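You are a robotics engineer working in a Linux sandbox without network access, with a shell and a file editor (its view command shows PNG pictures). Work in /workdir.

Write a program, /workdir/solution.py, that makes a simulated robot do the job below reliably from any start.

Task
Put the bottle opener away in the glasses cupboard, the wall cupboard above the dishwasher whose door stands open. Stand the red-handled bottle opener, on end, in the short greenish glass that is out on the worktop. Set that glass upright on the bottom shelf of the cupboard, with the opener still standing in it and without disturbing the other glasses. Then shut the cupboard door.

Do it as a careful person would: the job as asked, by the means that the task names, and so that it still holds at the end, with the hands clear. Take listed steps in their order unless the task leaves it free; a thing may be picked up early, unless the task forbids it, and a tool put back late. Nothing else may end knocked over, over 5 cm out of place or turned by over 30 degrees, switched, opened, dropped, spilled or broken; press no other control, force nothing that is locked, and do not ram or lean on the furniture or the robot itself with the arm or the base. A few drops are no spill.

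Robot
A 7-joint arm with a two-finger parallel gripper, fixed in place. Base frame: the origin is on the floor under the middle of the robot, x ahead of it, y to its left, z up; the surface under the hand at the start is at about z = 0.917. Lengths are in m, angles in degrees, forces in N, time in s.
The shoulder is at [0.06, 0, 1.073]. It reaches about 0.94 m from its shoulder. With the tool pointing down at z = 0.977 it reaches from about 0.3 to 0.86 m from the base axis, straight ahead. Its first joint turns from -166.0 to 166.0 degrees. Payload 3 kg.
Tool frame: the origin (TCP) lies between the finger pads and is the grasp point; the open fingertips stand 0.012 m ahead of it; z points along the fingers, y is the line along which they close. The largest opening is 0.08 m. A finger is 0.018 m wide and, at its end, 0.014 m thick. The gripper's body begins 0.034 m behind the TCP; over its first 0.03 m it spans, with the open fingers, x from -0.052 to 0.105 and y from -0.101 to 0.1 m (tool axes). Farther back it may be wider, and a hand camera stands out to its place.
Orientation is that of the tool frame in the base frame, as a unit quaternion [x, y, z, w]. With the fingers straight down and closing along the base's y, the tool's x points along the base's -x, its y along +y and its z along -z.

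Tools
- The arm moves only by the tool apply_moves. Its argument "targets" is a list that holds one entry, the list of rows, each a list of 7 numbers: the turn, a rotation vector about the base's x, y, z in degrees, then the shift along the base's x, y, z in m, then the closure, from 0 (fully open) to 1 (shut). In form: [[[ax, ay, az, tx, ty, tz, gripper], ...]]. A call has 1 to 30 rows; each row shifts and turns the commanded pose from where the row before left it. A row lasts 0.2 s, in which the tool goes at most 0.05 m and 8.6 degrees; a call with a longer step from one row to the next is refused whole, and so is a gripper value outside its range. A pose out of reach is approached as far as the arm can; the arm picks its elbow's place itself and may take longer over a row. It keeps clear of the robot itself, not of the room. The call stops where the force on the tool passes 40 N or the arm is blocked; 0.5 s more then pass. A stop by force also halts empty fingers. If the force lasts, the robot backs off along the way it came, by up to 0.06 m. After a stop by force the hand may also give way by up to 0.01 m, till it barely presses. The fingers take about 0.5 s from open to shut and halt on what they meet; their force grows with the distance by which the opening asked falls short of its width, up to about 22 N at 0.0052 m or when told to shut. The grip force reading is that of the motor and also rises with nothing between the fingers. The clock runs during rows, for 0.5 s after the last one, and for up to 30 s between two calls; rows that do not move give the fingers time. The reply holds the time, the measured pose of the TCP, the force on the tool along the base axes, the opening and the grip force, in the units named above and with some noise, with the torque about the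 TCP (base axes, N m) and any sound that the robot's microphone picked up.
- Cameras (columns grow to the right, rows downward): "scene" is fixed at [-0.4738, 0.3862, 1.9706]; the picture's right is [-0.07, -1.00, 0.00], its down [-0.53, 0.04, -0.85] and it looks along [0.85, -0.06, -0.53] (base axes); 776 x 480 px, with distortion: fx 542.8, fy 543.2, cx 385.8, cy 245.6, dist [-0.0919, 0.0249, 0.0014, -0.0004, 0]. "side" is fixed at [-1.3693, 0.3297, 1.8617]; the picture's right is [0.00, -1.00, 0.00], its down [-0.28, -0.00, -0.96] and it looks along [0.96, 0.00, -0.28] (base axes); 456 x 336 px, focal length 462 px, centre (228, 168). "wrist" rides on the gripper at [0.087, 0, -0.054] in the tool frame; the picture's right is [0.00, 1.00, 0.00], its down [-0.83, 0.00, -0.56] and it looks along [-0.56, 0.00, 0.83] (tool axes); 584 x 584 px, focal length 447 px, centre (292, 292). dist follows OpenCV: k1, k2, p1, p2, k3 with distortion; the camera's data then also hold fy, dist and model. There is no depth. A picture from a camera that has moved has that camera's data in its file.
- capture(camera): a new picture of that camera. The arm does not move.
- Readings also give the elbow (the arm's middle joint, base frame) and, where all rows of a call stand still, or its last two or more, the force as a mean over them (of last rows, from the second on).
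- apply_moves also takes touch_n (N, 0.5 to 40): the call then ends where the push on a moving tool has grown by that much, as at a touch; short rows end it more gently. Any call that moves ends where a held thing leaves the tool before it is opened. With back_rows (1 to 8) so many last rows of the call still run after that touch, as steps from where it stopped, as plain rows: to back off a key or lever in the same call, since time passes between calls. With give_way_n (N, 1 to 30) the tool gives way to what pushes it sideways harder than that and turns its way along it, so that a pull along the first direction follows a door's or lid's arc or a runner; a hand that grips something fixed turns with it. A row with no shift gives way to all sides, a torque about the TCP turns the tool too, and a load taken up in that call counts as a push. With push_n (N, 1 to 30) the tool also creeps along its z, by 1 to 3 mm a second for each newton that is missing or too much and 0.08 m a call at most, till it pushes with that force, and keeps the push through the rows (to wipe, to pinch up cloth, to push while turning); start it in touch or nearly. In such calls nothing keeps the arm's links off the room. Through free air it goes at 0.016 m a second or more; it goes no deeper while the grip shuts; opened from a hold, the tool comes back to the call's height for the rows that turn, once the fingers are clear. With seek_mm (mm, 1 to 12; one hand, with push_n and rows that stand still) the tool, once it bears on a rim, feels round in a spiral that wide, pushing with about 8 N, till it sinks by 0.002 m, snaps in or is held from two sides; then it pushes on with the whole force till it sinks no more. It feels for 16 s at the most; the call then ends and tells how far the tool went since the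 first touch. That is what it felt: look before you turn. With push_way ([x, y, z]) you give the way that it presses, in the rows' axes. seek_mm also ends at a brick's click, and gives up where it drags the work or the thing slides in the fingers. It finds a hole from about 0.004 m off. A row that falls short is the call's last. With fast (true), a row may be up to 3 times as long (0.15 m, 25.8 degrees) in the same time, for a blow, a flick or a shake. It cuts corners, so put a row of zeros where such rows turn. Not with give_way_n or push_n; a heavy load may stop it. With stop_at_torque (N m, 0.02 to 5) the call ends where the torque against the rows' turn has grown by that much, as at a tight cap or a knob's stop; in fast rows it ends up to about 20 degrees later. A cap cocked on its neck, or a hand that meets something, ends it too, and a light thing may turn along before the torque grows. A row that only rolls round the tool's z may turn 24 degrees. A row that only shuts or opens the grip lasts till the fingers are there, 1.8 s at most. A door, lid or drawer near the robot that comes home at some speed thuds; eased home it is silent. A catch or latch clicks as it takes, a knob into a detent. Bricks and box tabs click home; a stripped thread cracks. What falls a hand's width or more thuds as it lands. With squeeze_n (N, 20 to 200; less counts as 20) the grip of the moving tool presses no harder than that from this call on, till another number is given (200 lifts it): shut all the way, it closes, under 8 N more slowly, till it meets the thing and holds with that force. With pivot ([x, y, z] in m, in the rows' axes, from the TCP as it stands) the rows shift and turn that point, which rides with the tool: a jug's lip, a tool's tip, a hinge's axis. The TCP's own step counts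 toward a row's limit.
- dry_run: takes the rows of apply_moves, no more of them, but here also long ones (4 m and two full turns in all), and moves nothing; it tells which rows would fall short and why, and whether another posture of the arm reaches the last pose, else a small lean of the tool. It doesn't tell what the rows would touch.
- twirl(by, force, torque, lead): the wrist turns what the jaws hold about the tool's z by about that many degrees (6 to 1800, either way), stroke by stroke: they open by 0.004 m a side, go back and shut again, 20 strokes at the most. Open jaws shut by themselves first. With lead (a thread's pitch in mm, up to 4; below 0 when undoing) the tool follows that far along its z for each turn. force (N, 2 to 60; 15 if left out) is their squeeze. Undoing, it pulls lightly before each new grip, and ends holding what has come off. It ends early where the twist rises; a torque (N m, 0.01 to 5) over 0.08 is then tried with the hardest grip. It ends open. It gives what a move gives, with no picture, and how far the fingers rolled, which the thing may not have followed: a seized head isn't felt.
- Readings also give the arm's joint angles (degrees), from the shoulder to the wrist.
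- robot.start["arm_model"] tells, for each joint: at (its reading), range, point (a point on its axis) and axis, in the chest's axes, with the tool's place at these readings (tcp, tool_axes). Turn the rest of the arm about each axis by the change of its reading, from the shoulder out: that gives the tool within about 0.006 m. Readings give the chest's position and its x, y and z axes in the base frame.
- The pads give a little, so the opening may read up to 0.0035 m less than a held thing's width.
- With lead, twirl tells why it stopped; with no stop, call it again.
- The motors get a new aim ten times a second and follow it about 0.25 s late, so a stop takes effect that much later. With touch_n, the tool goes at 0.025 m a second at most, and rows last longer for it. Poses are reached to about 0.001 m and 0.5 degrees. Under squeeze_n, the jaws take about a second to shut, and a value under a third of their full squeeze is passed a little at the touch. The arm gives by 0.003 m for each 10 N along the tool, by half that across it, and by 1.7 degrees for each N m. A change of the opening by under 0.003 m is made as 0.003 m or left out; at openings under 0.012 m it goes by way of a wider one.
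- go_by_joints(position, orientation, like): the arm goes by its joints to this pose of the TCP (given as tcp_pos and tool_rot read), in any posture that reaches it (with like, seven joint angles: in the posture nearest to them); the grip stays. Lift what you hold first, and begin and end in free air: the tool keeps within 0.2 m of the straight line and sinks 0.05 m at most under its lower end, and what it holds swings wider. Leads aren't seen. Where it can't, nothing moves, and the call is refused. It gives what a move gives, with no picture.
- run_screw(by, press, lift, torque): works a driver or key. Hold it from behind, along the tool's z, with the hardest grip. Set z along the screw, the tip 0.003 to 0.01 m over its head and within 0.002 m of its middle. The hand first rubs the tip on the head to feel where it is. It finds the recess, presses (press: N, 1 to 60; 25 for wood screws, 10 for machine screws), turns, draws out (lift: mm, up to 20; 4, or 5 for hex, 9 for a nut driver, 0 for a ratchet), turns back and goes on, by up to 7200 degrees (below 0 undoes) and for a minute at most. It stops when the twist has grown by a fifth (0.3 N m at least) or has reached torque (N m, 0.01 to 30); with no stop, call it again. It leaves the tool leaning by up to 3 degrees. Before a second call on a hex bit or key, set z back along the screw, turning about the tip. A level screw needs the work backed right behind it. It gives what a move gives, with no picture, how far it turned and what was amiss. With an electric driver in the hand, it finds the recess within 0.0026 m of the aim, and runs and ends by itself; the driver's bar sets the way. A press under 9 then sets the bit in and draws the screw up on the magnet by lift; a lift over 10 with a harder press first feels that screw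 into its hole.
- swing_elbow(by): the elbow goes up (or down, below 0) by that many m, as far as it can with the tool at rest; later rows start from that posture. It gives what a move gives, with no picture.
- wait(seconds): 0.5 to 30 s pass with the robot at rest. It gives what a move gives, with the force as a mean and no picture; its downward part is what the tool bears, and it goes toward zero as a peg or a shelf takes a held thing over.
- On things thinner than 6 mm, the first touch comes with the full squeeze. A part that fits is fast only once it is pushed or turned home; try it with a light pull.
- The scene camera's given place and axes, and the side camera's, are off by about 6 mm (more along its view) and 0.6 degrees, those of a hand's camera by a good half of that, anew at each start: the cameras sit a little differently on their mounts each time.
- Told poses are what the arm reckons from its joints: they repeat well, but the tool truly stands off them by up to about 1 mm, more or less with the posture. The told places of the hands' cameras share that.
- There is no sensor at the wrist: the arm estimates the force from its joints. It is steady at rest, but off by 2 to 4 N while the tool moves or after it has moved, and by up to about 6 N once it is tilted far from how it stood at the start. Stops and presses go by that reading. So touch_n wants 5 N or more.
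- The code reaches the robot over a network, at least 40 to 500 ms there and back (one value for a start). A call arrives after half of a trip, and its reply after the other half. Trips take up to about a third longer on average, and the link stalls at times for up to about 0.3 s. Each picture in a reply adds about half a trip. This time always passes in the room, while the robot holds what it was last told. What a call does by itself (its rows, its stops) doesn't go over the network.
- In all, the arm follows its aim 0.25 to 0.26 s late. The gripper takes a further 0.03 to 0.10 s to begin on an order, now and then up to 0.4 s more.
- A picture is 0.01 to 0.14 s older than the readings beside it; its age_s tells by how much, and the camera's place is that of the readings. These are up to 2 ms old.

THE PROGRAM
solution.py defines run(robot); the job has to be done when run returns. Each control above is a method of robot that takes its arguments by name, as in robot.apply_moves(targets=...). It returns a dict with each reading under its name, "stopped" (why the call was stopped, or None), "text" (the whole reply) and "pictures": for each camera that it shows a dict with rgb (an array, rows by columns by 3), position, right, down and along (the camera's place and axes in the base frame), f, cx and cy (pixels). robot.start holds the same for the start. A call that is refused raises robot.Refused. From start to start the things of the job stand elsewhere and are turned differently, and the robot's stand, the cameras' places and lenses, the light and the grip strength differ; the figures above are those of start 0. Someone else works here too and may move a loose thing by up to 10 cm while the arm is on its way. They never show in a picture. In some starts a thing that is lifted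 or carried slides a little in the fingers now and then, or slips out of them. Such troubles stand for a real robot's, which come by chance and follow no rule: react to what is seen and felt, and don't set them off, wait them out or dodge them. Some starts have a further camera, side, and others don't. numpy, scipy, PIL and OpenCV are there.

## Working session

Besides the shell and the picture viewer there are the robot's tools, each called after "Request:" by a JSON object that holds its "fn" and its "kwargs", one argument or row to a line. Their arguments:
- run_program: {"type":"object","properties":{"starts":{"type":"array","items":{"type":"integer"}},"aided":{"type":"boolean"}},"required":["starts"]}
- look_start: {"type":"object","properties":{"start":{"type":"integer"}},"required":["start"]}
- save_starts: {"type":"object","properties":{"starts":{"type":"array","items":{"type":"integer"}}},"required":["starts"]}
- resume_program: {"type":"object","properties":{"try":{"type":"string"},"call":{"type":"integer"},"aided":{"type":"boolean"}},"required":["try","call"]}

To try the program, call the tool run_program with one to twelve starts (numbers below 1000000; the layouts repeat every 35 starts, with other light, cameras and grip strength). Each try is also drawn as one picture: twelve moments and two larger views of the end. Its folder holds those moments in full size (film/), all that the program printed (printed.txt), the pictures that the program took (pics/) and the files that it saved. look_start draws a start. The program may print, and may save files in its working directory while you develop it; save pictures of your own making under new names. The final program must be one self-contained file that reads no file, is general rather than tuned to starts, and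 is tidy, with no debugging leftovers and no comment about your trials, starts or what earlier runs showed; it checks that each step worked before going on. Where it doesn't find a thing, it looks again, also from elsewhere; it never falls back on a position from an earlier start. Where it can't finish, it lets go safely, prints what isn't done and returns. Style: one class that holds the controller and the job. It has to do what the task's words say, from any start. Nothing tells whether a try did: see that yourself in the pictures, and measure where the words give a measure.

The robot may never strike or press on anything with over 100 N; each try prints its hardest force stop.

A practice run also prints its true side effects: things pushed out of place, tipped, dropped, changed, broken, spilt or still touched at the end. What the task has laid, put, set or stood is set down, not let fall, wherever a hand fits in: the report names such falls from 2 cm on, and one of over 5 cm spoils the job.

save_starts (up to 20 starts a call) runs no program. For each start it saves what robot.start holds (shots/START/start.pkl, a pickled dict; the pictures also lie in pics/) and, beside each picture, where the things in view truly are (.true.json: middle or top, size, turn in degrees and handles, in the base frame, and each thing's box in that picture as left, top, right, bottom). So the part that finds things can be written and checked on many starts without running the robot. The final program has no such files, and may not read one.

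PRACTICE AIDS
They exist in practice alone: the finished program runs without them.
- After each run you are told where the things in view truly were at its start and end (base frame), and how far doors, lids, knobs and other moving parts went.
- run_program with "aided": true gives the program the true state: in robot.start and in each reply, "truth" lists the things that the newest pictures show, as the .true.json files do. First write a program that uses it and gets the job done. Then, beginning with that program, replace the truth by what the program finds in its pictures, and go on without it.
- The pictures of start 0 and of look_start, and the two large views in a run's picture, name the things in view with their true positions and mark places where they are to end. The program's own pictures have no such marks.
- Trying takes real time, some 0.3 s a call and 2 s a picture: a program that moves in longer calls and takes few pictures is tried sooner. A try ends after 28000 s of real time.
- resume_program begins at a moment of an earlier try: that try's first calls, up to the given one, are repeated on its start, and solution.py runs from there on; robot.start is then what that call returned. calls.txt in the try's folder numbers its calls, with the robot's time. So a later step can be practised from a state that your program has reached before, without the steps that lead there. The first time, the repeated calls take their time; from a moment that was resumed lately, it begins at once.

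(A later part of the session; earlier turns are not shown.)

```bash
cd /workdir && cat src/45_find.py src/50_job.py src/90_dev.py build.sh
```

```text
    def calibrate_camera(self):
        """Correct the hand camera's told place by where it sees the open fingers."""
        picture = self.robot.start["pictures"]["wrist"]
        for _ in range(3):
            seen = seen_from(self.camera, picture)
            off, score = search(lambda *v: edge_score(seen, PAD_EDGES, shifted(np.eye(4), place(*v))),
                                (0.015,) * 3, 25)
            if score > 2.4:
                self.camera = shifted(self.camera, -off)
                return
            self.set_fingers(0, 0, 0)
            picture = self.picture()
        raise Setback("the hand camera does not show the fingers")

    def find_kitchen_roughly(self):
        """Fit the furniture to the pictures of all cameras, to a few centimetres."""
        pictures, shots = self.robot.start["pictures"], []
        for _ in range(4):
            shots += [self.shot(picture) for picture in pictures.values()]
            (*stand, door), score = fit_kitchen(shots)
            if score > 0.18:
                self.base, self.door = flat_pose(*stand), door
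                return
            self.glide(self.tool @ flat_pose(0, 0, 35))
            pictures = {name: self.robot.capture(camera=name)["pictures"][name] for name in pictures}
        raise Setback("the cupboard is not to be seen")

    def survey(self):
        """Fit the kitchen to a few millimetres, and find the door and the glasses on the shelf."""
        pictures = []
        for distance in (0.38, 0.3, 0.45):
            pictures += [self.look_at((0.03, -0.46, 1.38), distance, (28, 22, 34), (0, 10, 20, 30)),
                         self.look_at(place(*LOOKOUTS[0], WORKTOP), distance + 0.04, (75, 60))]

            def errors(x, y, yaw):
                return flat_pose(x, y - 0.45, yaw) @ flat_pose(0, 0.45, 0)

            error, score = search(
                lambda *v: sum(edge_score(p, KITCHEN_EDGES, errors(*v)) for p in pictures),
                (0.06, 0.06, 6), 27)
            mend = np.linalg.inv(errors(*error))
            sides = sum(edge_score(p, KITCHEN_EDGES[1:3], errors(*error)[None])[0] for p in pictures)
            if score > 2 and sides > 0.3:
                break
        else:
            raise Setback("the cupboard's edges are not to be seen")
        self.base, self.margin = mend @ self.base, 0.03
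        self.find_door()
        picture = self.look_at((0.1, -0.38, 1.45), 0.3, (30, 24, 36), (0, 10, 20, 30))
        rims = find_rims(picture, place(0.15, -0.3, SHELF + TUMBLER_HEIGHT), 0.27, TUMBLER_RADIUS, 0.3)
        self.tumblers = [rim for score, rim in rims if score > 0.27 and 0.045 < rim[0] < 0.26]

    def guess_door(self):
        """Find the door's angle to some degrees in the scene camera's picture."""
        picture = self.robot.capture(camera="scene")["pictures"]["scene"]
        evidence = [ray_evidence(*self.shot(picture), 10000)]
        stand = *self.base[:2, 3], azimuth_of(self.base[:3, 0])
        self.door = max(range(0, 106, 2), key=lambda door: agreement(evidence, *stand, door))
        self.doubt = 8

    def find_door(self):
        """Measure the door's angle by a slanting look at its free edge."""
        for distance in (0.33, 0.42, 0.26):
            if self.door > 40:
                edges, dips, azimuths = DOOR_FROM_INSIDE, (20, 10, 30), np.arange(130, 185, 10)
            else:
                edges, dips, azimuths = DOOR_FROM_OUTSIDE, (0, 15, -15), np.arange(-40, -15, 10)
            corner = apply(door_pose(self.door), (0, -0.5, 1.41))
            picture = self.look_at(corner, distance, dips, azimuths - self.door)
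            angles = np.arange(max(self.door - 15, -3), self.door + 15, 0.25)
            scores = edge_score(picture, edges, door_pose(angles))
            if scores.max() > 0.65:
                self.door, self.doubt = angles[cv2.GaussianBlur(scores, (0, 0), 2).argmax()], 1.5
                return
            self.guess_door()
        raise Setback("the cupboard door is not to be seen")

    def see_glass(self, picture, near, span):
        """Tell whether the glass stands within a span of a spot; note it, and the opener in it."""
        for score, rim in find_rims(picture, near + GLASS_HEIGHT * UP, span, GLASS_RADIUS - 0.001, 0.6):
            free = distances(rim - 0.03 * UP, FURNITURE_SOLIDS).min() > 0.02
            if score > (0.22 if span < 0.1 else 0.35) and free and rim[0] > -0.29 and rim[1] < 0.03:
                self.glass = rim - GLASS_HEIGHT * UP
                match, lean = (0, None) if self.grip else find_standing_opener(picture, self.glass)
                self.lean = lean if match > 0.7 else None
                return True
        return False

    def find_glass(self):
        for picture, spot in self.look_round(self.glass):
            if self.see_glass(picture, spot, 0.3):
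                return
            self.glass = None
        raise Setback("the green glass is not to be seen standing on the worktop")

    def find_opener(self):
        near = self.opener[0] if self.opener else self.glass
        for picture, _ in self.look_round(near):
            match, *opener = find_lying_opener(picture)
            if match > 0.87:
                self.opener = opener
                return
        raise Setback("the bottle opener is not to be seen lying on the worktop")

    def check_grip(self):
        """See how the opener sits between the fingers."""
        match, *grip = find_held_opener(seen_from(self.camera, self.picture()), *self.grip)
        if match < 0.6 or not 0.008 < self.state["width"] < 0.03:
            raise Setback("the opener is not held as it should be")

    def home_in(self, plan, find, what):
        """Go to a thing and look again, till it is where it was planned for; returns the poses."""
        for _ in range(4):
            number = self.go(*plan(), what)
            find()
            poses = [leg[0][number] for leg in plan()[0]]
            if alike(self.tool, poses[0], 0.02, 10):
                return poses
        raise Setback(f"{what} does not stay in its place")

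    # ---- The opener

    def plan_pick(self):
        """Legs and costs for taking the opener near its butt, or anyhow, so as to move it first."""
        along, flip, slant, roll = grid((0, 0.025, 0.05), (0, 180), (20, 12, 4, -3, -18), (0, -7, 7))
        awkward = (along > 0) | (flip > 0) | (slant < -3)
        middle, way = self.opener
        grasps = aim(middle + along[:, None] * way, azimuth_of(-way) + flip, 90 + slant, roll)
        lowest = np.abs(grasps[:, 2, :3]) @ (0.009, 0.028, FINGERTIP)  # corner of the fingertips
        grasps[:, 2, 3] = WORKTOP + lowest + 0.0015
        return ([(shifted(grasps, 0.065 * UP), self.room(), finger_balls(0.08)),
                 (grasps, self.room("opener"), [])],
                (20 - slant) / 4 + np.abs(roll) / 2 + 30 * awkward)

    def pick_opener(self):
        _, grasp = self.home_in(self.plan_pick, self.find_opener, "the opener")
        self.set_fingers(0.5)
        self.glide(shifted(grasp, 0.05 * UP))
        self.creep(shifted(grasp, 0.009 * UP))
        for closure in (0.66, 0.68):
            if not self.glide(grasp, 0.002, touch=6):
                break
            self.glide(shifted(self.tool, 0.0015 * UP))
            self.set_fingers(closure)
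        if not 0.008 < self.set_fingers(0.68, 0.74, 0.8, 1, 1, 1) < 0.03:
            raise Setback("the fingers missed the opener")
        middle, way = self.opener
        to_tool = np.linalg.inv(self.tool)
        self.grip = apply(to_tool, middle) * (1, 0, 1), unit(to_tool[:3, :3] @ way * (1, 0, 1))
        self.opener = None
        self.glide(shifted(grasp, 0.085 * UP), 0.008)

    def lay_opener(self):
        """Lay the opener down on a free part of the worktop."""
        middle, way = self.grip
        x, y, azimuth = grid(*SPARE_PLACES, range(0, 360, 30))
        downs = aim(place(x, y, OPENER_AXIS), azimuth, 90 - np.degrees(np.arctan(way[2] / way[0])))
        downs = shifted(downs, -downs[:, :3, :3] @ middle)
        number = self.go([(shifted(downs, 0.06 * UP), self.room(), self.hand), (downs, self.room(), [])],
                         self.crowding(x, y, "opener"), "a free part of the worktop")
        self.glide(shifted(downs[number], 0.03 * UP))
        self.set_down(downs[number], 0.02)
        self.opener = apply(self.tool, middle), self.tool[:3, :3] @ way
        self.set_fingers(0.7, 0.6, 0.5, 0.36)
        self.glide(shifted(self.tool, 0.03 * UP))
        self.release()
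        self.draw_back(0, 0.04)

    def stand_opener(self, side):
        """Lower the opener head first into the glass, leaning away from the hand, and let go.

        The hand comes from about the side from which it will take the glass.
        """
        azimuth, lean = grid(range(-100, 101, 10), (13, 20))
        back = -heading(azimuth)

        def plan():
            middle, way = self.grip
            tips = self.glass + GLASS_FLOOR * UP + back * lean[:, None] * 0.0005
            pitch = np.degrees(np.arctan2(way[2], -way[0])) + lean
            downs = aim(tips, azimuth, pitch)
            downs = shifted(downs, -downs[:, :3, :3] @ (middle + OPENER_TIP * way))
            overs = shifted(downs, (GLASS_HEIGHT + 0.015) * UP)
            views = aim(overs[:, :3, 3] + 0.115 * back, azimuth, np.maximum(pitch, 33))
            return ([(views, self.room(), self.hand),
                     (overs, self.room("glass"), self.hand), (downs, self.room(), []),
                     (shifted(downs, 0.07 * back + 0.04 * UP), self.room(), [])],
                    np.abs(wrap(azimuth - side)) / 25 + (lean - 13) / 3)

        def look():
            self.check_grip()
            self.find_glass()

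        _, over, down, away = self.home_in(plan, look, "the glass")
        self.glide(over)
        self.glide(shifted(down, 0.07 * UP))
        if not self.set_down(down, 0.01):
            self.glide(over)
            raise Setback("the opener did not come to rest in the glass")
        self.release()
        self.glide(away, 0.01)

    # ---- The glass

    def plan_carry(self):
        """The posture before the glass, and the tool's poses from its grasp to its rest on the shelf."""
        x, y, azimuth, pitch = grid((0.092, 0.082, 0.068, 0.055, 0.045, 0.037),
                                    np.arange(-0.47, -0.385, 0.01), (-10, 0, 10, 20, 30), (10, 14, 20, 26))
        room, fingers = self.room("inside", "glass", "opener"), finger_balls(0.066)
        spots = side_grasp(place(x, y, SHELF), azimuth, pitch)
        overs = shifted(spots, LIFT * UP)
        postures, which = self.postures_for(overs, count=9000)
        downs, reached = self.solve(postures, spots[which])
        cost = self.strain(downs, self.clearance(downs, room, finger_balls(0.08)))
        cost += self.strain(postures, self.clearance(postures, room, []))
        cost += ((0.092 - x) / 0.002 + np.abs(y + 0.45) / 0.005 + np.maximum(pitch - 14, 6 * (14 - pitch)) / 6)[which]
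        taken = distances(place(x, y, SHELF + 0.07), room).min(1) < GLASS_RADIUS + 0.015
        cost[~reached | taken[which] & (x[which] > 0.06)] = np.inf

        fronts = shifted(overs, -heading(azimuth) * ((x + 0.12) / np.cos(np.radians(azimuth)))[:, None])
        lows = aim(place(-0.125, self.rng.uniform(-0.55, -0.35, len(x)), 1.06), azimuth, pitch)
        lifts = aim(self.glass + (GRIP_HEIGHT + 0.035) * UP, azimuth, pitch)
        poses = [pose for a, b, count in ((overs, fronts, 4), (fronts, lows, 5), (lows, lifts, 4))
                 for pose in np.linspace(a, b, count + 1)[1:]] + [shifted(lifts, -0.035 * UP)]
        stations = [(pose, lambda q: self.clearance(q, room, fingers)) for pose in poses]
        paths, which, cost = self.trace(postures, which, cost, stations, "tilt", 40)

        grasps = link_frames(self.base, paths[:, -1])[:, -1]
        azimuths = azimuth_of(grasps[:, :3, 2])
        hovers, reached = self.carry_on(paths[:, -1], shifted(grasps, 0.03 * UP - 0.09 * heading(azimuths)))
        cost += self.strain(hovers, self.clearance(hovers, room, finger_balls(0.08))) + 20 * ~plain(hovers)
        cost += (self.travel(hovers, paths[:, -1]) / 30) ** 2 + np.where(reached, 0, np.inf)
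        if self.lean is not None:
            cost += (np.maximum(np.abs(wrap(azimuths - self.lean)) - 60, 0) / 15) ** 2
        best = cost.argmin()
        if not np.isfinite(cost[best]):
            raise Setback("the arm cannot reach the glass")
        poses = link_frames(self.base, paths[best, ::-1])[:, -1]
        return hovers[best], np.array([*poses, spots[which[best]]])

    def shelve_glass(self):
        """Take the glass from the side, carry it upright to the shelf and set it down."""
        for _ in range(4):
            hover, poses = self.plan_carry()
            planned = self.glass
            self.reach(hover[None])
            self.find_glass()
            if self.lean is None:
                raise Setback("the opener is not in the glass")
            if (np.linalg.norm(self.glass - planned) < 0.02 and self.travel(self.posture, hover) < 20
                    and self.has_room(self.steps_through(poses, 0.04)).all()):
                break
        else:
            raise Setback("the glass does not stay in its place")
        self.take_glass(poses[0])
        foot = apply(np.linalg.inv(self.tool), self.glass)
        self.carry = np.array([self.tool, shifted(self.tool, 0.035 * UP), *poses[2:]])
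        self.sweep(self.carry[1:2], 0.007)
        self.sweep(self.carry[2:-5], 0.025)
        self.check_glass(foot)
        self.sweep(self.carry[-5:-1], 0.015)
        if not self.set_down(self.carry[-1], 0.008):
            raise Setback("the glass did not come to rest on the shelf")
        self.leave_glass()

    def take_glass(self, like):
        """Shut the fingers round the glass, with the hand turned like a pose."""
        azimuth, pitch = azimuth_of(like[:3, 2]), np.degrees(np.arcsin(-like[2, 2]))
        for short in (0.06, 0, 0, 0):
            self.glide(shifted(side_grasp(self.glass, azimuth, pitch), -short * heading(azimuth)), 0.008)
            if not self.see_glass(self.picture(), self.glass, 0.02):
                raise Setback("the glass is not before the fingers")
            if alike(self.tool, side_grasp(self.glass, azimuth, pitch), 0.0035, 3):
                break
        if not 0.06 < self.set_fingers(0.08, 0.16, 0.24, 0.32, 0.5, 1, 1) < 0.075:
            raise Setback("the fingers missed the glass")

    def leave_glass(self):
        """Let go of the glass where it stands, and take the hand away."""
        x, y, z = apply(self.tool, (0, 0, GRIP_SHORT))
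        self.glass = place(x, y, SHELF if x > 0 and z > SHELF else WORKTOP)
        self.release()
        self.draw_back(0.06, 0.004)
        self.draw_back(0.08, 0.02)

    def check_glass(self, foot):
        """Make sure that the glass has not slid far in the fingers and still holds the opener."""
        picture, foot = self.picture(), apply(self.tool, foot)
        feet = [foot - sag * UP for sag in np.arange(0, 0.025, 0.002)]
        score, rim = max((find_rims(picture, f + GLASS_HEIGHT * UP, 0.008, GLASS_RADIUS - 0.001, 0.4)[0]
                          for f in feet), key=lambda found: found[0])
        seen = rim - GLASS_HEIGHT * UP
        if score < 0.15 or foot[2] - seen[2] > LIFT - 0.005:
            raise Setback("the glass has slid in the fingers")
        if find_standing_opener(picture, seen)[0] < 0.55:
            raise Setback("the opener is no longer in the glass")

    def return_glass(self):
        """Take the glass back the way it came and set it down on the worktop."""
        nearest = np.linalg.norm((self.carry - self.tool)[:-1, :3, 3], axis=1).argmin()
        self.sweep(self.carry[max(nearest, 1):0:-1], 0.025)
        self.set_down(self.carry[0], 0.008)
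        self.leave_glass()

    def move_glass(self):
        """Stand the empty glass on a free part of the worktop."""
        x, y, azimuth, pitch = grid(*SPARE_PLACES, range(-90, 91, 15), (20, 40))
        downs, fingers = side_grasp(place(x, y, WORKTOP), azimuth, pitch), finger_balls(0.08)

        def plan():
            grasps, room = side_grasp(self.glass, azimuth, pitch), self.room("glass")
            return ([(shifted(grasps, 0.03 * UP - 0.09 * heading(azimuth)), self.room(), fingers),
                     (grasps, room, fingers), (shifted(downs, 0.035 * UP), room, fingers),
                     (downs, room, fingers)], self.crowding(x, y, "glass"))

        _, grasp, over, down = self.home_in(plan, self.find_glass, "the glass")
        self.take_glass(grasp)
        self.carry = np.array([down, over])
        self.glide(shifted(self.tool, 0.035 * UP), 0.007)
        self.return_glass()

    def make_room(self):
        """Move the glass if the job can't be done where it stands; returns the side to take it from."""
        try:
            self.choose(*self.plan_pick(), "the opener")
            poses = self.plan_carry()[1]
        except Setback:
            self.move_glass()
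            poses = self.plan_carry()[1]
        return azimuth_of(poses[0, :3, 2])

    def check_shelf(self):
        """Make sure that the glass stands on the shelf with the opener in it."""
        picture = self.picture()
        for dips in ((30, 22), (38, 30), None):
            if self.see_glass(picture, self.glass, 0.05) and self.lean is not None:
                return
            if dips:
                picture = self.look_at(self.glass + GLASS_HEIGHT * UP, 0.26, dips, range(-20, 31, 10))
        raise Setback("the glass is not to be seen on the shelf with the opener in it")

    def push_glass_in(self):
        """Slide the glass farther in with the fingertips, which reach farther than the grip."""
        depth, height, pitch = grid((0.092, 0.084, 0.077), (0.024, 0.03, 0.036), (8, 14, 20, 26))
        ends = aim(place(depth - 0.045, self.glass[1], SHELF + height), 0, pitch)
        starts = shifted(ends, place(self.glass[0] - depth - 0.02, 0, 0))
        room = self.room("inside", "glass")
        self.set_fingers(1)
        number = self.go([(shifted(starts, (-0.05, 0, 0.02)), self.room(), self.hand),
                          (starts, room, self.hand), (ends, room, self.hand)],
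                         (0.092 - depth) / 0.003 + height / 0.004, "the glass on the shelf")
        self.glide(starts[number])
        self.glide(ends[number], 0.003, touch=10)
        self.glass = place(depth[number], *self.glass[1:])
        self.draw_back(0.11, 0.03)

    # ---- The door

    def push_door(self):
        """Push the door to with the shut fingertips near its handle, easing it home."""
        self.set_fingers(1)
        radius, height = grid((0.36, 0.42, 0.47), (1.368, 1.39))
        rest = self.room("door")

        def station(angle, off=0.016):
            door = boxes(DOOR_PARTS, door_pose(angle))
            points = apply(door_pose(angle), place(DOOR_FACE - off, -radius, height))
            return shifted(np.eye(4), points), lambda q: np.minimum(
                self.clearance(q, rest, self.hand) + 0.003, self.clearance(q, door, []))

        postures, which = self.postures_for(station(self.door, 0.056)[0], "place")
        cost = self.strain(postures, self.clearance(postures, self.room(), self.hand))
        cost += (0.47 - radius[which]) / 0.02 + self.travel(postures, self.posture) / 60 + 20 * ~plain(postures)
        angles = np.linspace(max(self.door, 1), 0, int(max(self.door, 1) / 5) + 2)
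        paths, _, cost = self.trace(postures, which, cost, [station(a) for a in angles], "place", 22)
        path = paths[cost.argmin()]
        self.reach(path[:1])
        poses, self.door, self.clicked = link_frames(self.base, path[1:])[:, -1], None, False
        wide = max((angles > 10).sum(), 1)
        try:
            self.sweep(poses[:wide], 0.008)
            self.sweep(poses[wide:], 0.004, touch=12)
            for force in (12, 22, 30):
                if not self.clicked:
                    self.glide(shifted(poses[-1], (0.026, 0, 0)), 0.003, touch=force)
        finally:
            x, y = self.tool[:2, 3]
            self.door = max(np.degrees(np.arctan2(DOOR_FACE - 0.02 - x, -y)), 0)
            self.glide(shifted(self.tool, -0.06 * heading(-self.door)))

    def shut_door(self):
        for _ in range(3):
            self.push_door()
            self.find_door()
            if self.door < (5 if self.clicked else 2):
                return
        raise Setback("the door does not stay shut")

    # ---- The whole job

    def go_on(self):
        """Do what is left to do."""
        if self.door is None:
            self.calibrate_camera()
            self.find_kitchen_roughly()
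        if self.tumblers is None:
            self.survey()
        if self.doubt > 2:
            self.find_door()
        if self.glass is None or self.glass[2] < SHELF:
            self.find_glass()
            if self.lean is None:
                self.undone = [STAND, SHELVE, SHUT]
                self.find_opener()
                side = self.make_room()
                self.pick_opener()
                self.stand_opener(side)
                self.find_glass()
            if self.lean is None:
                raise Setback("the opener does not stand in the glass")
            self.undone = [SHELVE, SHUT]
            self.shelve_glass()
        if SHELVE in self.undone:
            self.check_shelf()
            if self.glass[0] < 0.074:
                self.push_glass_in()
                self.check_shelf()
            self.undone = [SHUT]
        self.shut_door()
        self.undone = []

    def let_go(self):
        """Back away from what the arm has met, put down whatever is held and open the hand."""
        if self.retreat is not None:
            with suppress(Setback):
                self.follow([self.retreat])
            self.retreat = None
            if self.door is not None:
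                self.guess_door()
        if self.grip and self.state["width"] > 0.008:
            self.lay_opener()
        elif self.carry is not None and self.state["width"] > 0.05:
            self.return_glass()
        elif self.carry is not None:
            self.leave_glass()
        elif self.closure:
            self.release()

    def work(self):
        for _ in range(12):
            try:
                self.let_go()
                self.go_on()
                print("Done: the glass stands in the shut cupboard with the opener in it.")
                return
            except Setback as trouble:
                print(f"Setback: {trouble}.")
        with suppress(Setback):
            self.let_go()
        print("Not done:", "; ".join(self.undone) + ".")


def run(robot):
    Job(robot).work()


import sys; sys.path.insert(0, '/workdir')
import devlog
run = devlog.instrument(globals())
cd /workdir; cat src/[1-8]*.py > solution.py; [ -n "$1" ] && cat src/90_$1.py >> solution.py; python3 -m py_compile solution.py
```

```bash
cd /workdir && cat t_plan.py ed.py pr.sh devlog.py
```

```text
import sys;sys.path.insert(0,'/workdir')
import mock,numpy as np,devlog,time,inspect,truth,glob,json
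np.set_printoptions(precision=3,suppress=True,linewidth=200)
S=mock.load();import os;V=os.environ.get('V')
class M(S.Job):
    def setup(s,start,seed):
        t=truth.things(start);s.TB=devlog.truth_frame(t);K=lambda p:S.apply(s.TB,p);s.notes=[]
        c=K(t['bottle opener']['centre']);w=S.unit((c-K(t['bottle opener']['handles'][0]))*(1,1,0));g=K(t['green glass']['centre'])
        if seed:
            r=np.random.default_rng(seed*100+start)
            while True:
                c2,g2=[p+S.heading(r.uniform(0,360))*r.uniform(0,.1) for p in (c,g)];w=S.heading(r.uniform(0,360))
                L=c2+np.linspace(-.07,.07,9)[:,None]*w
                if np.linalg.norm((L-g2)[:,:2],axis=1).min()>.07 and L[:,0].min()>-.28 and L[:,1].min()>-.6 and g2[0]>-.25 and -.56<g2[1]<-.06 and np.linalg.norm(g2[:2]-(.127,-.018))>.15: break
            c,g=c2,g2
        s.O=[S.place(*(c-w*.048)[:2],S.OPENER_AXIS),w];s.G=S.place(*g[:2],S.WORKTOP);s.L=None;s.D=62.
        s.T=[K(x['centre']) for f in glob.glob(f'shots/{start}/pics/*.true.json') for x in json.load(open(f))['things'] if x['name']=='water glass']
    def calibrate_camera(s): pass
    def find_kitchen_roughly(s): s.base=s.TB;s.door=62.
    def picture(s): return None
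    def see_glass(s,p,near,span):
        if s.glass is not None and s.glass[2]>1.2: s.G=s.glass
        s.glass=s.G;s.lean=s.L;return True
    def find_opener(s): s.opener=s.O
    def check_grip(s): pass
    def check_glass(s,f): pass
    def set_fingers(s,*c):
        who=inspect.stack()[1].function
        s.robot.floor={'pick_opener':.021,'take_glass':.067}.get(who,0) if c[-1]==1 else 0
        return super().set_fingers(*c)
    def set_down(s,pose,b): s.glide(pose,.003);return True
    def creep(s,g): s.glide(g)
    def sweep(s,p,pace,touch=None):
        who=[f.function for f in inspect.stack()[1:4]]
        if touch==12 and 'push_door' in who[0]: s.clicked=True
        try: return super().sweep(p,pace,touch and -1)
        except RuntimeError: s.notes.append('!'+'/'.join(who));raise
    def jump(s,q): s.jumps+=1;return super().jump(q)
    def reach(s,P):
        n=super().reach(P);d=s.travel(s.posture,P[n])
        if d>4: s.notes.append('off %.0f in %s'%(d,'/'.join(f.function for f in inspect.stack()[1:4])))
        if not S.plain(P[n])[0]: s.notes.append('odd in %s'%'/'.join(f.function for f in inspect.stack()[1:4]))
        return n
    def lay_opener(s): super().lay_opener();s.O=s.opener;s.notes.append('LAID')
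    def release(s):
        if inspect.stack()[1].function=='stand_opener':
            s.L=S.azimuth_of(s.tool[:3,2]);s.notes.append('lean %.0f pitch %.0f'%(s.L,np.degrees(np.arcsin(-s.tool[2,2]))))
        super().release()
    def push_glass_in(s): super().push_glass_in();s.notes.append('PUSHED to %.3f'%s.glass[0])
    def push_door(s): super().push_door();s.D=0.
    def take_glass(s,l): super().take_glass(l);s.notes.append('grasp %.0f %.0f'%(S.azimuth_of(l[:3,2]),np.degrees(np.arcsin(-l[2,2]))))
    def move_glass(s): super().move_glass();s.G=s.glass;s.notes.append('MOVED %s'%s.G[:2])
    def find_door(s):
        S.edge_score=lambda p,e,poses:1-np.abs(-S.azimuth_of(poses[:,:3,0])-s.D)
        super().find_door()
    def route(s,goals):
        try: return super().route(goals)
        except RuntimeError:
            s.notes.append('NOWAY '+'/'.join(f.function for f in inspect.stack()[2:6]))
            if V:
                E=np.vstack([s.posture,goals]);g=s.gaps(E,s.room(),s.hand)
                for q,r in zip(E[:4],g): print(q.round(),[(int(i),round(float(r[i]),3)) for i in np.argsort(r)[:5]],S.agility(S.link_frames(s.base,q)))
            raise
    def follow(s,way):
        if V: s.dbg=(s.posture,way)
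        super().follow(way)
        if V and s.travel(s.posture,way[-1])>25:
            print('cut from',s.dbg[0].round(),'at',s.posture.round(),S.plain(s.posture),'way',np.round(way),S.plain(np.array(way)));l=np.linspace(s.posture,way[0],9);r=s.track(S.link_frames(s.base,l[1:])[:,-1]);print(S.plain(l),s.clearance(l,s.room(),s.hand),s.clearance(r,s.room(),s.hand),S.agility(S.link_frames(s.base,r)),s.gaps(r,s.room(),s.hand).argmin(1))
        if s.travel(s.posture,way[-1])>25: s.notes.append('(cut in %s)'%'/'.join(f.function for f in inspect.stack()[2:5]))
    def check_shelf(s): s.notes.append('at %s'%s.glass[:2]);super().check_shelf()
for a in sys.argv[1:]:
    seed,start=([0]+[int(x) for x in a.split(':')])[-2:]
    m=mock.Mock(S,start);t=time.time();j=M(m);j.setup(start,seed);j.jumps=0
    S.search=lambda *a:(np.zeros(3),9)
    S.edge_score=lambda p,e,poses:np.ones(1)
    S.find_rims=lambda *a:[(1,p) for p in j.T]
    S.print=lambda *a:j.notes.append(' '.join(a)[:50] if not a[0].startswith('Done') else 'ok')
    j.work();print(a,'calls',m.calls,'jumps',j.jumps,'path %.0f'%j.travel(np.diff(m.hist,axis=0),0).sum(),'t %.0f'%(time.time()-t),' | '.join(j.notes),flush=True)
def sub(f,a,b,n=1):
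    s=open(f).read();assert s.count(a)>=1,(f,a);assert n==0 or s.count(a)==n,(f,a,s.count(a));open(f,'w').write(s.replace(a,b))
def between(f,a,b,new):
    s=open(f).read();i=s.index(a);j=s.index(b,i+1) if b else len(s);open(f,'w').write(s[:i]+new+s[j:])
sed 's/np\.float[0-9]*(\([^)]*\))/\1/g; s/array(\(\[[^]]*\]\))/\1/g; s/np\.\(True\|False\)_/\1/g; s/; the commanded pose.*got//; s/the force on the tool changed by as much as was asked/touch/; s/tilt None yaw None//' $(ls $1/dev.txt $1/printed.txt 2>/dev/null | head -1) | cut -c1-${2:-190}
import pickle,time,builtins,numpy as np
def print(*a):
    with open('dev.txt','a') as f: builtins.print(*a,file=f)
def truth_frame(t):
    dr=t['glasses cupboard door']; p=np.array(dr['pivot'][:2]); c=np.array(dr['centre'][:2])
    a=np.degrees(np.arctan2(*(c-p)[::-1]))-np.degrees(np.arctan2(0.611-0.753,0.278-0.533))-(62-dr['now'])
    yaw=np.radians(round(((a+180)%360-180)/5)*5)
    T=np.eye(4);T[:2,:2]=[[np.cos(yaw),-np.sin(yaw)],[np.sin(yaw),np.cos(yaw)]];T[:2,3]=p
    return np.linalg.inv(T)
class Logged:
    def __init__(s,robot):
        s.r=robot;s.start=robot.start;s.Refused=robot.Refused;s.things={};s.held={};s.log=[];s.n=0;s.note('start',{},robot.start);s.t=time.time()
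    def note(s,name,a,r):
        tr=r.get('truth') or []
        if isinstance(tr,dict): tr=tr.get('things',tr)
        for x in tr:
            if x['name']=='green glass' and x['centre'][2]>1.7: continue
            o=s.things.get(x['name'])
            if o and x['name'] in('bottle opener','green glass','glasses cupboard door') and (np.abs(np.subtract(o['centre'],x['centre'])).max()>0.002 or abs((o.get('tilt') or 0)-(x.get('tilt') or 0))>1) and (not .01<r.get('width',0)<.075 or x['name']=='green glass' and (r.get('width',1)<.03 or abs(o['tilt']-x['tilt'])>1)) and name!='capture':
                print('   truth',s.n,x['name'],x['centre'],'tilt',x.get('tilt'),'yaw',x.get('yaw'),x.get('now',''))
            s.things[x['name']]=x
            w=r.get('width')
            if w and r['finger_force']>5 and (x['name']=='bottle opener' and .01<w<.03 or x['name']=='green glass' and .05<w<.072):
                from scipy.spatial.transform import Rotation
                R=Rotation.from_quat(r['tool_rot']).inv();p=R.apply(np.subtract(x['centre'],r['tcp_pos']));ang=x.get('tilt')
                if x['name']=='bottle opener':
                    v=R.apply(np.subtract(x['centre'],x['handles'][0]));v/=np.linalg.norm(v);p=p-v*.048;ang=np.degrees(np.arctan2(v[2],-v[0]))
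                old=s.held.get(x['name'])
                if not old or np.abs(old[0]-p).max()>.002 or abs(old[1]-ang)>2.5:
                    s.held[x['name']]=(p,ang);print('   held',s.n,x['name'],(p*1000).round(1),round(float(ang),1),'w',w)
            elif w: s.held.pop(x['name'],None)
        s.log.append((s.n,name,a,r))
    def __getattr__(s,name):
        def f(**a):
            s.n+=1
            try: r=getattr(s.r,name)(**a)
            except s.Refused as e:
                print('  call',s.n,name,'REFUSED',np.round(a.get('like',0)));s.log.append((s.n,name,a,{'pictures':{},'refused':str(e)}));raise
            if name!='capture' and name!='dry_run':
                like=a.get('like'); dev=np.abs(np.subtract(like,r['joint angles'])).max() if like else 0
                snd=[l for l in r['text'].split('\n') if 'sound' in l or 'hear' in l or 'leant' in l]
                if r['stopped'] or dev>12 or snd or np.abs(r['force']).max()>8: print('  call',s.n,name,'t',r['time'],'stopped',r['stopped'],'dev %.1f'%dev,'F',r['force'],'w',r['width'],snd)
            if name=='capture' and 'tag' in s.__dict__: r['tag']=s.tag()
            s.note(name,a,r);return r
        return f
    def save(s):
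        print('real time %.0f'%(time.time()-s.t));pickle.dump(s.log,open('log.pkl','wb'))

def instrument(G):
    """run() that logs all calls and prints what the vision finds beside the truth"""
    np.set_printoptions(precision=4,suppress=True,linewidth=200)
    Job=G['Job'];apply=G['apply'];unit=G['unit'];az=G['azimuth_of'];wrap=G['wrap']
    def run(robot):
        import inspect
        robot=Logged(robot);aided='glasses cupboard door' in robot.things
        TB=truth_frame(robot.things) if aided else None
        G['print']=lambda *a:(print(*a),builtins.print(*a))
        job=Job(robot);mm=lambda v:(np.array(v)*1000).round(1)
        def tk(p): return apply(job.base,p)
        def opener():
            t=robot.things['bottle opener'];c=tk(t['centre']);w=unit(c-tk(t['handles'][0]));return c-w*.048,w
        def spy(name,show):
            f=G[name]
            def g(*a,**k):
                r=f(*a,**k)
                try:
                    if not any(x.function=='check_glass' and name=='find_rims' for x in inspect.stack()[1:4]): print('   ',robot.n,name,show(r,*a))
                except Exception as e: print('   ',robot.n,name,'?',repr(e))
                return r
            G[name]=g
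        def rims(r,pic,middle,span,*a):
            s=[round(float(x[0]),2) for x in r[:3 if middle[2]!=1.364+.095 else 8]]
            if abs(middle[2]-1.459)<1e-6: return [(round(float(a),2),*b[:2].round(3).tolist()) for a,b in r[:7]]
            return (s,r[0][1].round(3),mm(r[0][1]-tk(robot.things['green glass']['centre'])-(0,0,.04)) if aided else '')
        def lying(r,*a):
            if not aided or r[1] is None: return r
            o,w=opener();return round(r[0],2),mm(r[1]-o),round(float(wrap(az(r[2])-az(w))),1)
        def held(r,pic,m0,w0):
            if r[1] is None: return r
            ang=lambda w:round(float(np.degrees(np.arctan2(w[2],-w[0]))),1);out=[round(r[0],2),'was',mm(m0),ang(w0),'now',mm(r[1]),ang(r[2])]
            if aided: o,w=opener();I=np.linalg.inv(job.tool);out+=['true',mm(apply(I,o)),ang(I[:3,:3]@w)]
            return out
        spy('find_rims',rims);spy('find_lying_opener',lying);spy('find_held_opener',held)
        spy('find_standing_opener',lambda r,*a:(round(r[0],2),r[1],round(float(az(-opener()[1]))) if aided else ''))
        spy('search',lambda r,*a:r);spy('fit_kitchen',lambda r,*a:r)
        def trace(name,after=None):
            f=getattr(job,name)
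            def g(*a,**k):
                if not after: print('>',robot.n,name,'t',job.state['time'])
                r=f(*a,**k)
                if after: print('<',robot.n,name,after(r,*a))
                return r
            setattr(job,name,g)
        def frame(*a):
            if not aided: return job.base[:2,3],az(job.base[:3,0]),job.door
            E=job.base@np.linalg.inv(TB);return 'err at shelf',mm(apply(E,(.05,-.45,0))-(.05,-.45,0))[:2],'yaw',az(E[:3,0]).round(2),'door',job.door
        for n in 'move_glass guess_door pick_opener lay_opener stand_opener shelve_glass return_glass check_shelf push_glass_in push_door let_go'.split(): trace(n)
        trace('survey',frame);trace('find_kitchen_roughly',frame)
        trace('find_door',lambda *a:(job.door,robot.things['glasses cupboard door']['now'] if aided else ''))
        trace('set_down',lambda r,p,b:(r,mm(job.tool[:3,3]-p[:3,3])))
        trace('plan_carry',lambda r:('az',az(r[1][0,:3,2]).round(),'spot',r[1][-1,:3,3].round(3),az(r[1][-1,:3,2]).round(),'pitch',np.degrees(np.arcsin(-r[1][-1,2,2])).round()))
        robot.tag=lambda:'/'.join(f.function for f in inspect.stack()[2:8] if f.function in dir(Job) and f.function not in('picture','work','go_on'))
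        try: job.work()
        finally: robot.save()
    return run
```

```bash
cd /workdir && export OMP_NUM_THREADS=1 OPENBLAS_NUM_THREADS=1 && cat mock.py && (V=1 timeout 500 python3 t_plan.py 17 2>&1 | tail -30 | cut -c1-300) & cd /workdir && export OMP_NUM_THREADS=1 OPENBLAS_NUM_THREADS=1 && V=1 timeout 500 python3 t_plan.py 5 2>&1 | tail -60 | cut -c1-300; wait
```

```text
"""kinematic stand-in for planning tests"""
import pickle,numpy as np,importlib.util,sys
from scipy.spatial.transform import Rotation
import truth
class Mock:
    class Refused(Exception): pass
    def __init__(s,S,start):
        s.S=S;s.start=pickle.load(open(f'/workdir/shots/{start}/start.pkl','rb'))
        t=truth.things(start);s.things=t;s.start['truth']=list(t.values())
        s.q=np.array(s.start['joint angles'],float);s.w=0.08;s.hist=[];s.calls=0
        s.k=S.Job(s);s.k.limits=np.array(s.start['arm_model']['range'],float);s.floor=0
    def reply(s,stopped=None):
        T=s.S.link_frames(np.eye(4),s.q)[0,-1];s.calls+=1
        return {'stopped':stopped,'text':'','time':0,'tcp_pos':T[:3,3].tolist(),'tool_rot':Rotation.from_matrix(T[:3,:3]).as_quat().tolist(),'force':[0,0,0],'width':s.w,'joint angles':s.q.tolist(),'finger_force':0}
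    def go_by_joints(s,position,orientation,like):
        for q in np.linspace(s.q,like,6)[1:]: s.hist.append(q)
        s.q=np.array(like);return s.reply()
    def apply_moves(s,targets,touch_n=None,**k):
        T=s.S.link_frames(np.eye(4),s.q)[0,-1];rows=targets[0]
        if touch_n and touch_n>0:
            step=np.linalg.norm(rows[0][3:6]);rows=rows[:max(1,len(rows)-int(0.010/step))] if len(rows)*step>0.025 else rows
        for r in rows:
            T=T.copy();T[:3,:3]=Rotation.from_rotvec(np.radians(r[:3])).as_matrix()@T[:3,:3];T[:3,3]+=r[3:6]
            q,ok=s.k.solve(s.q[None],T[None]);s.q=q[0];s.hist.append(s.q);s.w=max(0.08*(1-r[6]),s.floor)
            if not ok[0]: print('   MOCK row falls short',s.q.round(),[f.function for f in __import__('inspect').stack()[2:7]]);break
        return s.reply('touch' if touch_n and len(rows)<len(targets[0]) else None)
    def capture(s,camera): return {'pictures':{camera:s.start['pictures'][camera]}}
def load():
    sp=importlib.util.spec_from_file_location('sol','/workdir/solution.py');S=importlib.util.module_from_spec(sp);sp.loader.exec_module(S);return S
cut from [105.  66. -90. 119.  -4.  90. -78.] at [106.  65. -67. 119. -29. 123. -91.] [False] way [[  99.   58.  -82.  114.  -11.  102.  -77.]
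 [  95.   49.  -54.  117.  -34.  132.  -77.]
 [  87.   48.  -26.  128.  -45.  125.  -66.]
 [ -11.   53.   84.  145. -103.  126.  -38.]
 [ -42.   51.   97.  147.  -89.  133.  -25.]] [ True False False  True  True]
[False False False False False False  True  True  True] [0.033 0.035 0.044 0.046 0.048 0.042 0.039 0.038 0.041] [0.033 0.035 0.044 0.046 0.048 0.042 0.039 0.038 0.041] [0.139 0.135 0.131 0.127 0.123 0.119 0.116 0.112 0.109] [ 5  5  5 39 40 40 40 40 40]
cut from [106.  65. -67. 119. -29. 123. -91.] at [ 46.  42.  15. 136. -60. 121. -65.] [ True] way [[102.  58. -54. 121. -28. 130. -88.]
 [ 76.  49. -16. 124. -44. 138. -83.]
 [ -4.  52.  61. 139. -77. 135. -45.]
 [-42.  51.  97. 147. -89. 133. -25.]] [False  True False  True]
[ True  True  True  True  True False False False False] [ 0.038  0.024  0.012  0.004 -0.004 -0.01   0.001  0.023  0.05 ] [ 0.038  0.024  0.012  0.004 -0.004 -0.01   0.001  0.023  0.027] [0.128 0.132 0.135 0.137 0.138 0.138 0.137 0.135 0.133] [ 1  1  1  1  1  1  1  1 26]
cut from [ 46.  42.  15. 136. -60. 121. -65.] at [ 44.  38.  18. 141. -62. 113. -61.] [ True] way [[ 24.  45.  36. 140. -67. 125. -55.]
 [-42.  51.  97. 147. -89. 133. -25.]] [False  True]
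[ True  True  True  True False False False False False] [0.037 0.037 0.038 0.04  0.035 0.032 0.03  0.029 0.03 ] [0.037 0.037 0.037 0.038 0.038 0.038 0.037 0.037 0.037] [0.123 0.123 0.123 0.123 0.123 0.123 0.123 0.123 0.123] [26 26 26 26 26 26 26 26 26]
cut from [ 44.  38.  18. 141. -62. 113. -61.] at [ 43.  31.  19. 143. -63. 110. -58.] [ True] way [[ 24.  37.  38. 142. -67. 120. -53.]
 [-42.  51.  97. 147. -89. 133. -25.]] [False  True]
[ True  True  True  True  True  True False False False] [0.028 0.03  0.033 0.036 0.037 0.038 0.034 0.032 0.031] [0.028 0.029 0.03  0.03  0.03  0.03  0.03  0.029 0.028] [0.119 0.119 0.119 0.119 0.119 0.119 0.119 0.119 0.119] [26 26 26 26 26 26 26 26 26]
5 calls 67 jumps 22 path 1476 t 29 lean -60 pitch 17 | (cut in reach/shelve_glass/go_on) | (cut in reach/shelve_glass/go_on) | (cut in reach/shelve_glass/go_on) | (cut in reach/shelve_glass/go_on) | Setback: the arm does not get to where it should. | grasp -13 14 | at [ 0.092 -0.45 ] | ok
[  2. -38. -22.  87.  -6.  95.  34.] [(23, 0.059), (24, 0.074), (12, 0.101), (26, 0.154), (32, 0.185)] [0.082]
[ 10. -45.  -1. 124.  -0. 102.  10.] [(26, -0.027), (27, -0.019), (28, 0.011), (29, 0.03), (23, 0.036)] [0.128]
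[ 15. -41. -20.  89. -20.  94.  54.] [(23, 0.078), (24, 0.096), (26, 0.111), (12, 0.135), (27, 0.163)] [0.086]
[ 11. -41. -24.  87. -12.  95.  39.] [(23, 0.077), (24, 0.094), (12, 0.101), (26, 0.161), (32, 0.185)] [0.082]
[ 15. -42. -25.  86. -15.  96.  41.] [(23, 0.087), (12, 0.101), (24, 0.104), (26, 0.164), (32, 0.185)] [0.083]
[ 10. -45.  -1. 124.  -0. 102.  10.] [(26, -0.027), (27, -0.019), (28, 0.011), (29, 0.03), (23, 0.036)] [0.128]
[ 13. -40. -19.  89. -18.  93.  53.] [(23, 0.073), (24, 0.092), (26, 0.109), (12, 0.135), (27, 0.162)] [0.086]
[ 18. -41. -20.  89. -22.  94.  56.] [(23, 0.086), (24, 0.103), (26, 0.114), (12, 0.135), (27, 0.165)] [0.087]
[ 10. -37. -15.  87. -36. 101. -16.] [(23, 0.061), (26, 0.075), (24, 0.076), (27, 0.121), (12, 0.14)] [0.09]
[ 10. -45.  -1. 124.  -0. 102.  10.] [(26, -0.027), (27, -0.019), (28, 0.011), (29, 0.03), (23, 0.036)] [0.128]
[ 17. -41. -20.  89. -20.  94.  55.] [(23, 0.082), (24, 0.099), (26, 0.112), (12, 0.135), (27, 0.164)] [0.086]
[ 20. -39. -17.  87. -42. 104. -12.] [(26, 0.081), (23, 0.085), (24, 0.097), (27, 0.127), (12, 0.14)] [0.091]
[ 26. -43. -22.  88. -27.  96.  59.] [(23, 0.094), (26, 0.12), (24, 0.124), (12, 0.135), (27, 0.171)] [0.087]
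[ 10. -45.  -1. 124.  -0. 102.  10.] [(26, -0.027), (27, -0.019), (28, 0.011), (29, 0.03), (23, 0.036)] [0.128]
[ 10. -40. -18.  89. -16.  93.  52.] [(23, 0.064), (24, 0.083), (26, 0.106), (12, 0.135), (27, 0.159)] [0.086]
[  8. -39. -18.  89. -15.  93.  51.] [(23, 0.06), (24, 0.08), (26, 0.105), (12, 0.135), (27, 0.158)] [0.086]
[ 13. -38. -15.  87. -37. 102. -15.] [(23, 0.067), (26, 0.077), (24, 0.081), (27, 0.122), (12, 0.14)] [0.09]
[ 10. -45.  -1. 124.  -0. 102.  10.] [(26, -0.027), (27, -0.019), (28, 0.011), (29, 0.03), (23, 0.036)] [0.128]
[  4. -38. -17.  89. -12.  92.  49.] [(23, 0.052), (24, 0.072), (26, 0.102), (12, 0.135), (27, 0.156)] [0.086]
[ 18. -43. -25.  86. -17.  96.  42.] [(23, 0.096), (12, 0.101), (24, 0.112), (26, 0.167), (32, 0.185)] [0.083]
[ 14. -38. -16.  87. -38. 102. -14.] [(23, 0.071), (26, 0.078), (24, 0.085), (27, 0.123), (12, 0.14)] [0.09]
cut from [ 10. -45.  -1. 124.  -0. 102.  10.] at [  5. -57.   3. 142.  -3.  89.  20.] [False] way [[ 11. -57.  -1. 142.  -6.  90.  24.]
 [ 12. -59.  -3. 143. -12.  86.  28.]
 [ 19. -43. -25.  86. -17.  97.  42.]] [False False  True]
[False False False False False False False False False] [-0.005 -0.005 -0.005 -0.005 -0.005 -0.005 -0.005 -0.005 -0.005] [-0.005 -0.005 -0.005 -0.005 -0.005 -0.005 -0.005 -0.005 -0.005] [0.135 0.135 0.135 0.135 0.135 0.135 0.135 0.135 0.135] [26 26 26 26 26 26 26 26 26]
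cut from [  5. -57.   3. 142.  -3.  89.  20.] at [  5. -58.  -2. 142.  -4.  92.  16.] [False] way [[  8. -58.  -2. 143.  -5.  91.  19.]
 [ 10. -58.  -5. 142.  -7.  92.  20.]
 [ 19. -43. -25.  86. -17.  97.  42.]] [False False  True]
[False False False False False False False False False] [ 0.004  0.002  0.001 -0.    -0.002 -0.003 -0.003 -0.004 -0.004] [ 0.004  0.002  0.001 -0.    -0.002 -0.003 -0.003 -0.004 -0.004] [0.136 0.136 0.136 0.136 0.136 0.136 0.136 0.136 0.136] [26 26 26 26 26 26 26 26 26]
17 calls 63 jumps 22 path 1252 t 95 NOWAY reach/go/look_at/survey | Setback: the arm finds no clear way. | NOWAY reach/go/look_at/survey | Setback: the arm finds no clear way. | NOWAY reach/go/look_at/survey | Setback: the arm finds no clear way. | NOWAY reach/go/look_at/survey | Setback: the arm fi
```

Request:
{"fn": "look_start", "kwargs": {
  "start": 17
}}

```text
time: 0.0
tcp_pos: [0.3365, 0.043, 1.3061]
tool_rot: [0.0, 1.0, 0.0, 0.0]
force: [0.0, 0.0, 0.0]
ft_torque: [0.0, 0.0, 0.0]
width: 0.0801
finger_force: 0.1
joint angles: [10.2, -45.4, -0.7, 123.6, -0.5, 101.9, 9.6]
elbow: [-0.104, -0.031, 1.354]
chest position: [0.0001, -0.0001, 1.0729]
chest axes: [[1.0, 0.0, 0.0], [0.0, 1.0, 0.0], [0.0, 0.0, 1.0]]
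pictures: runs/014_start17/pics/000_scene.png, runs/014_start17/pics/000_wrist.png, runs/014_start17/pics/000_side.png
```

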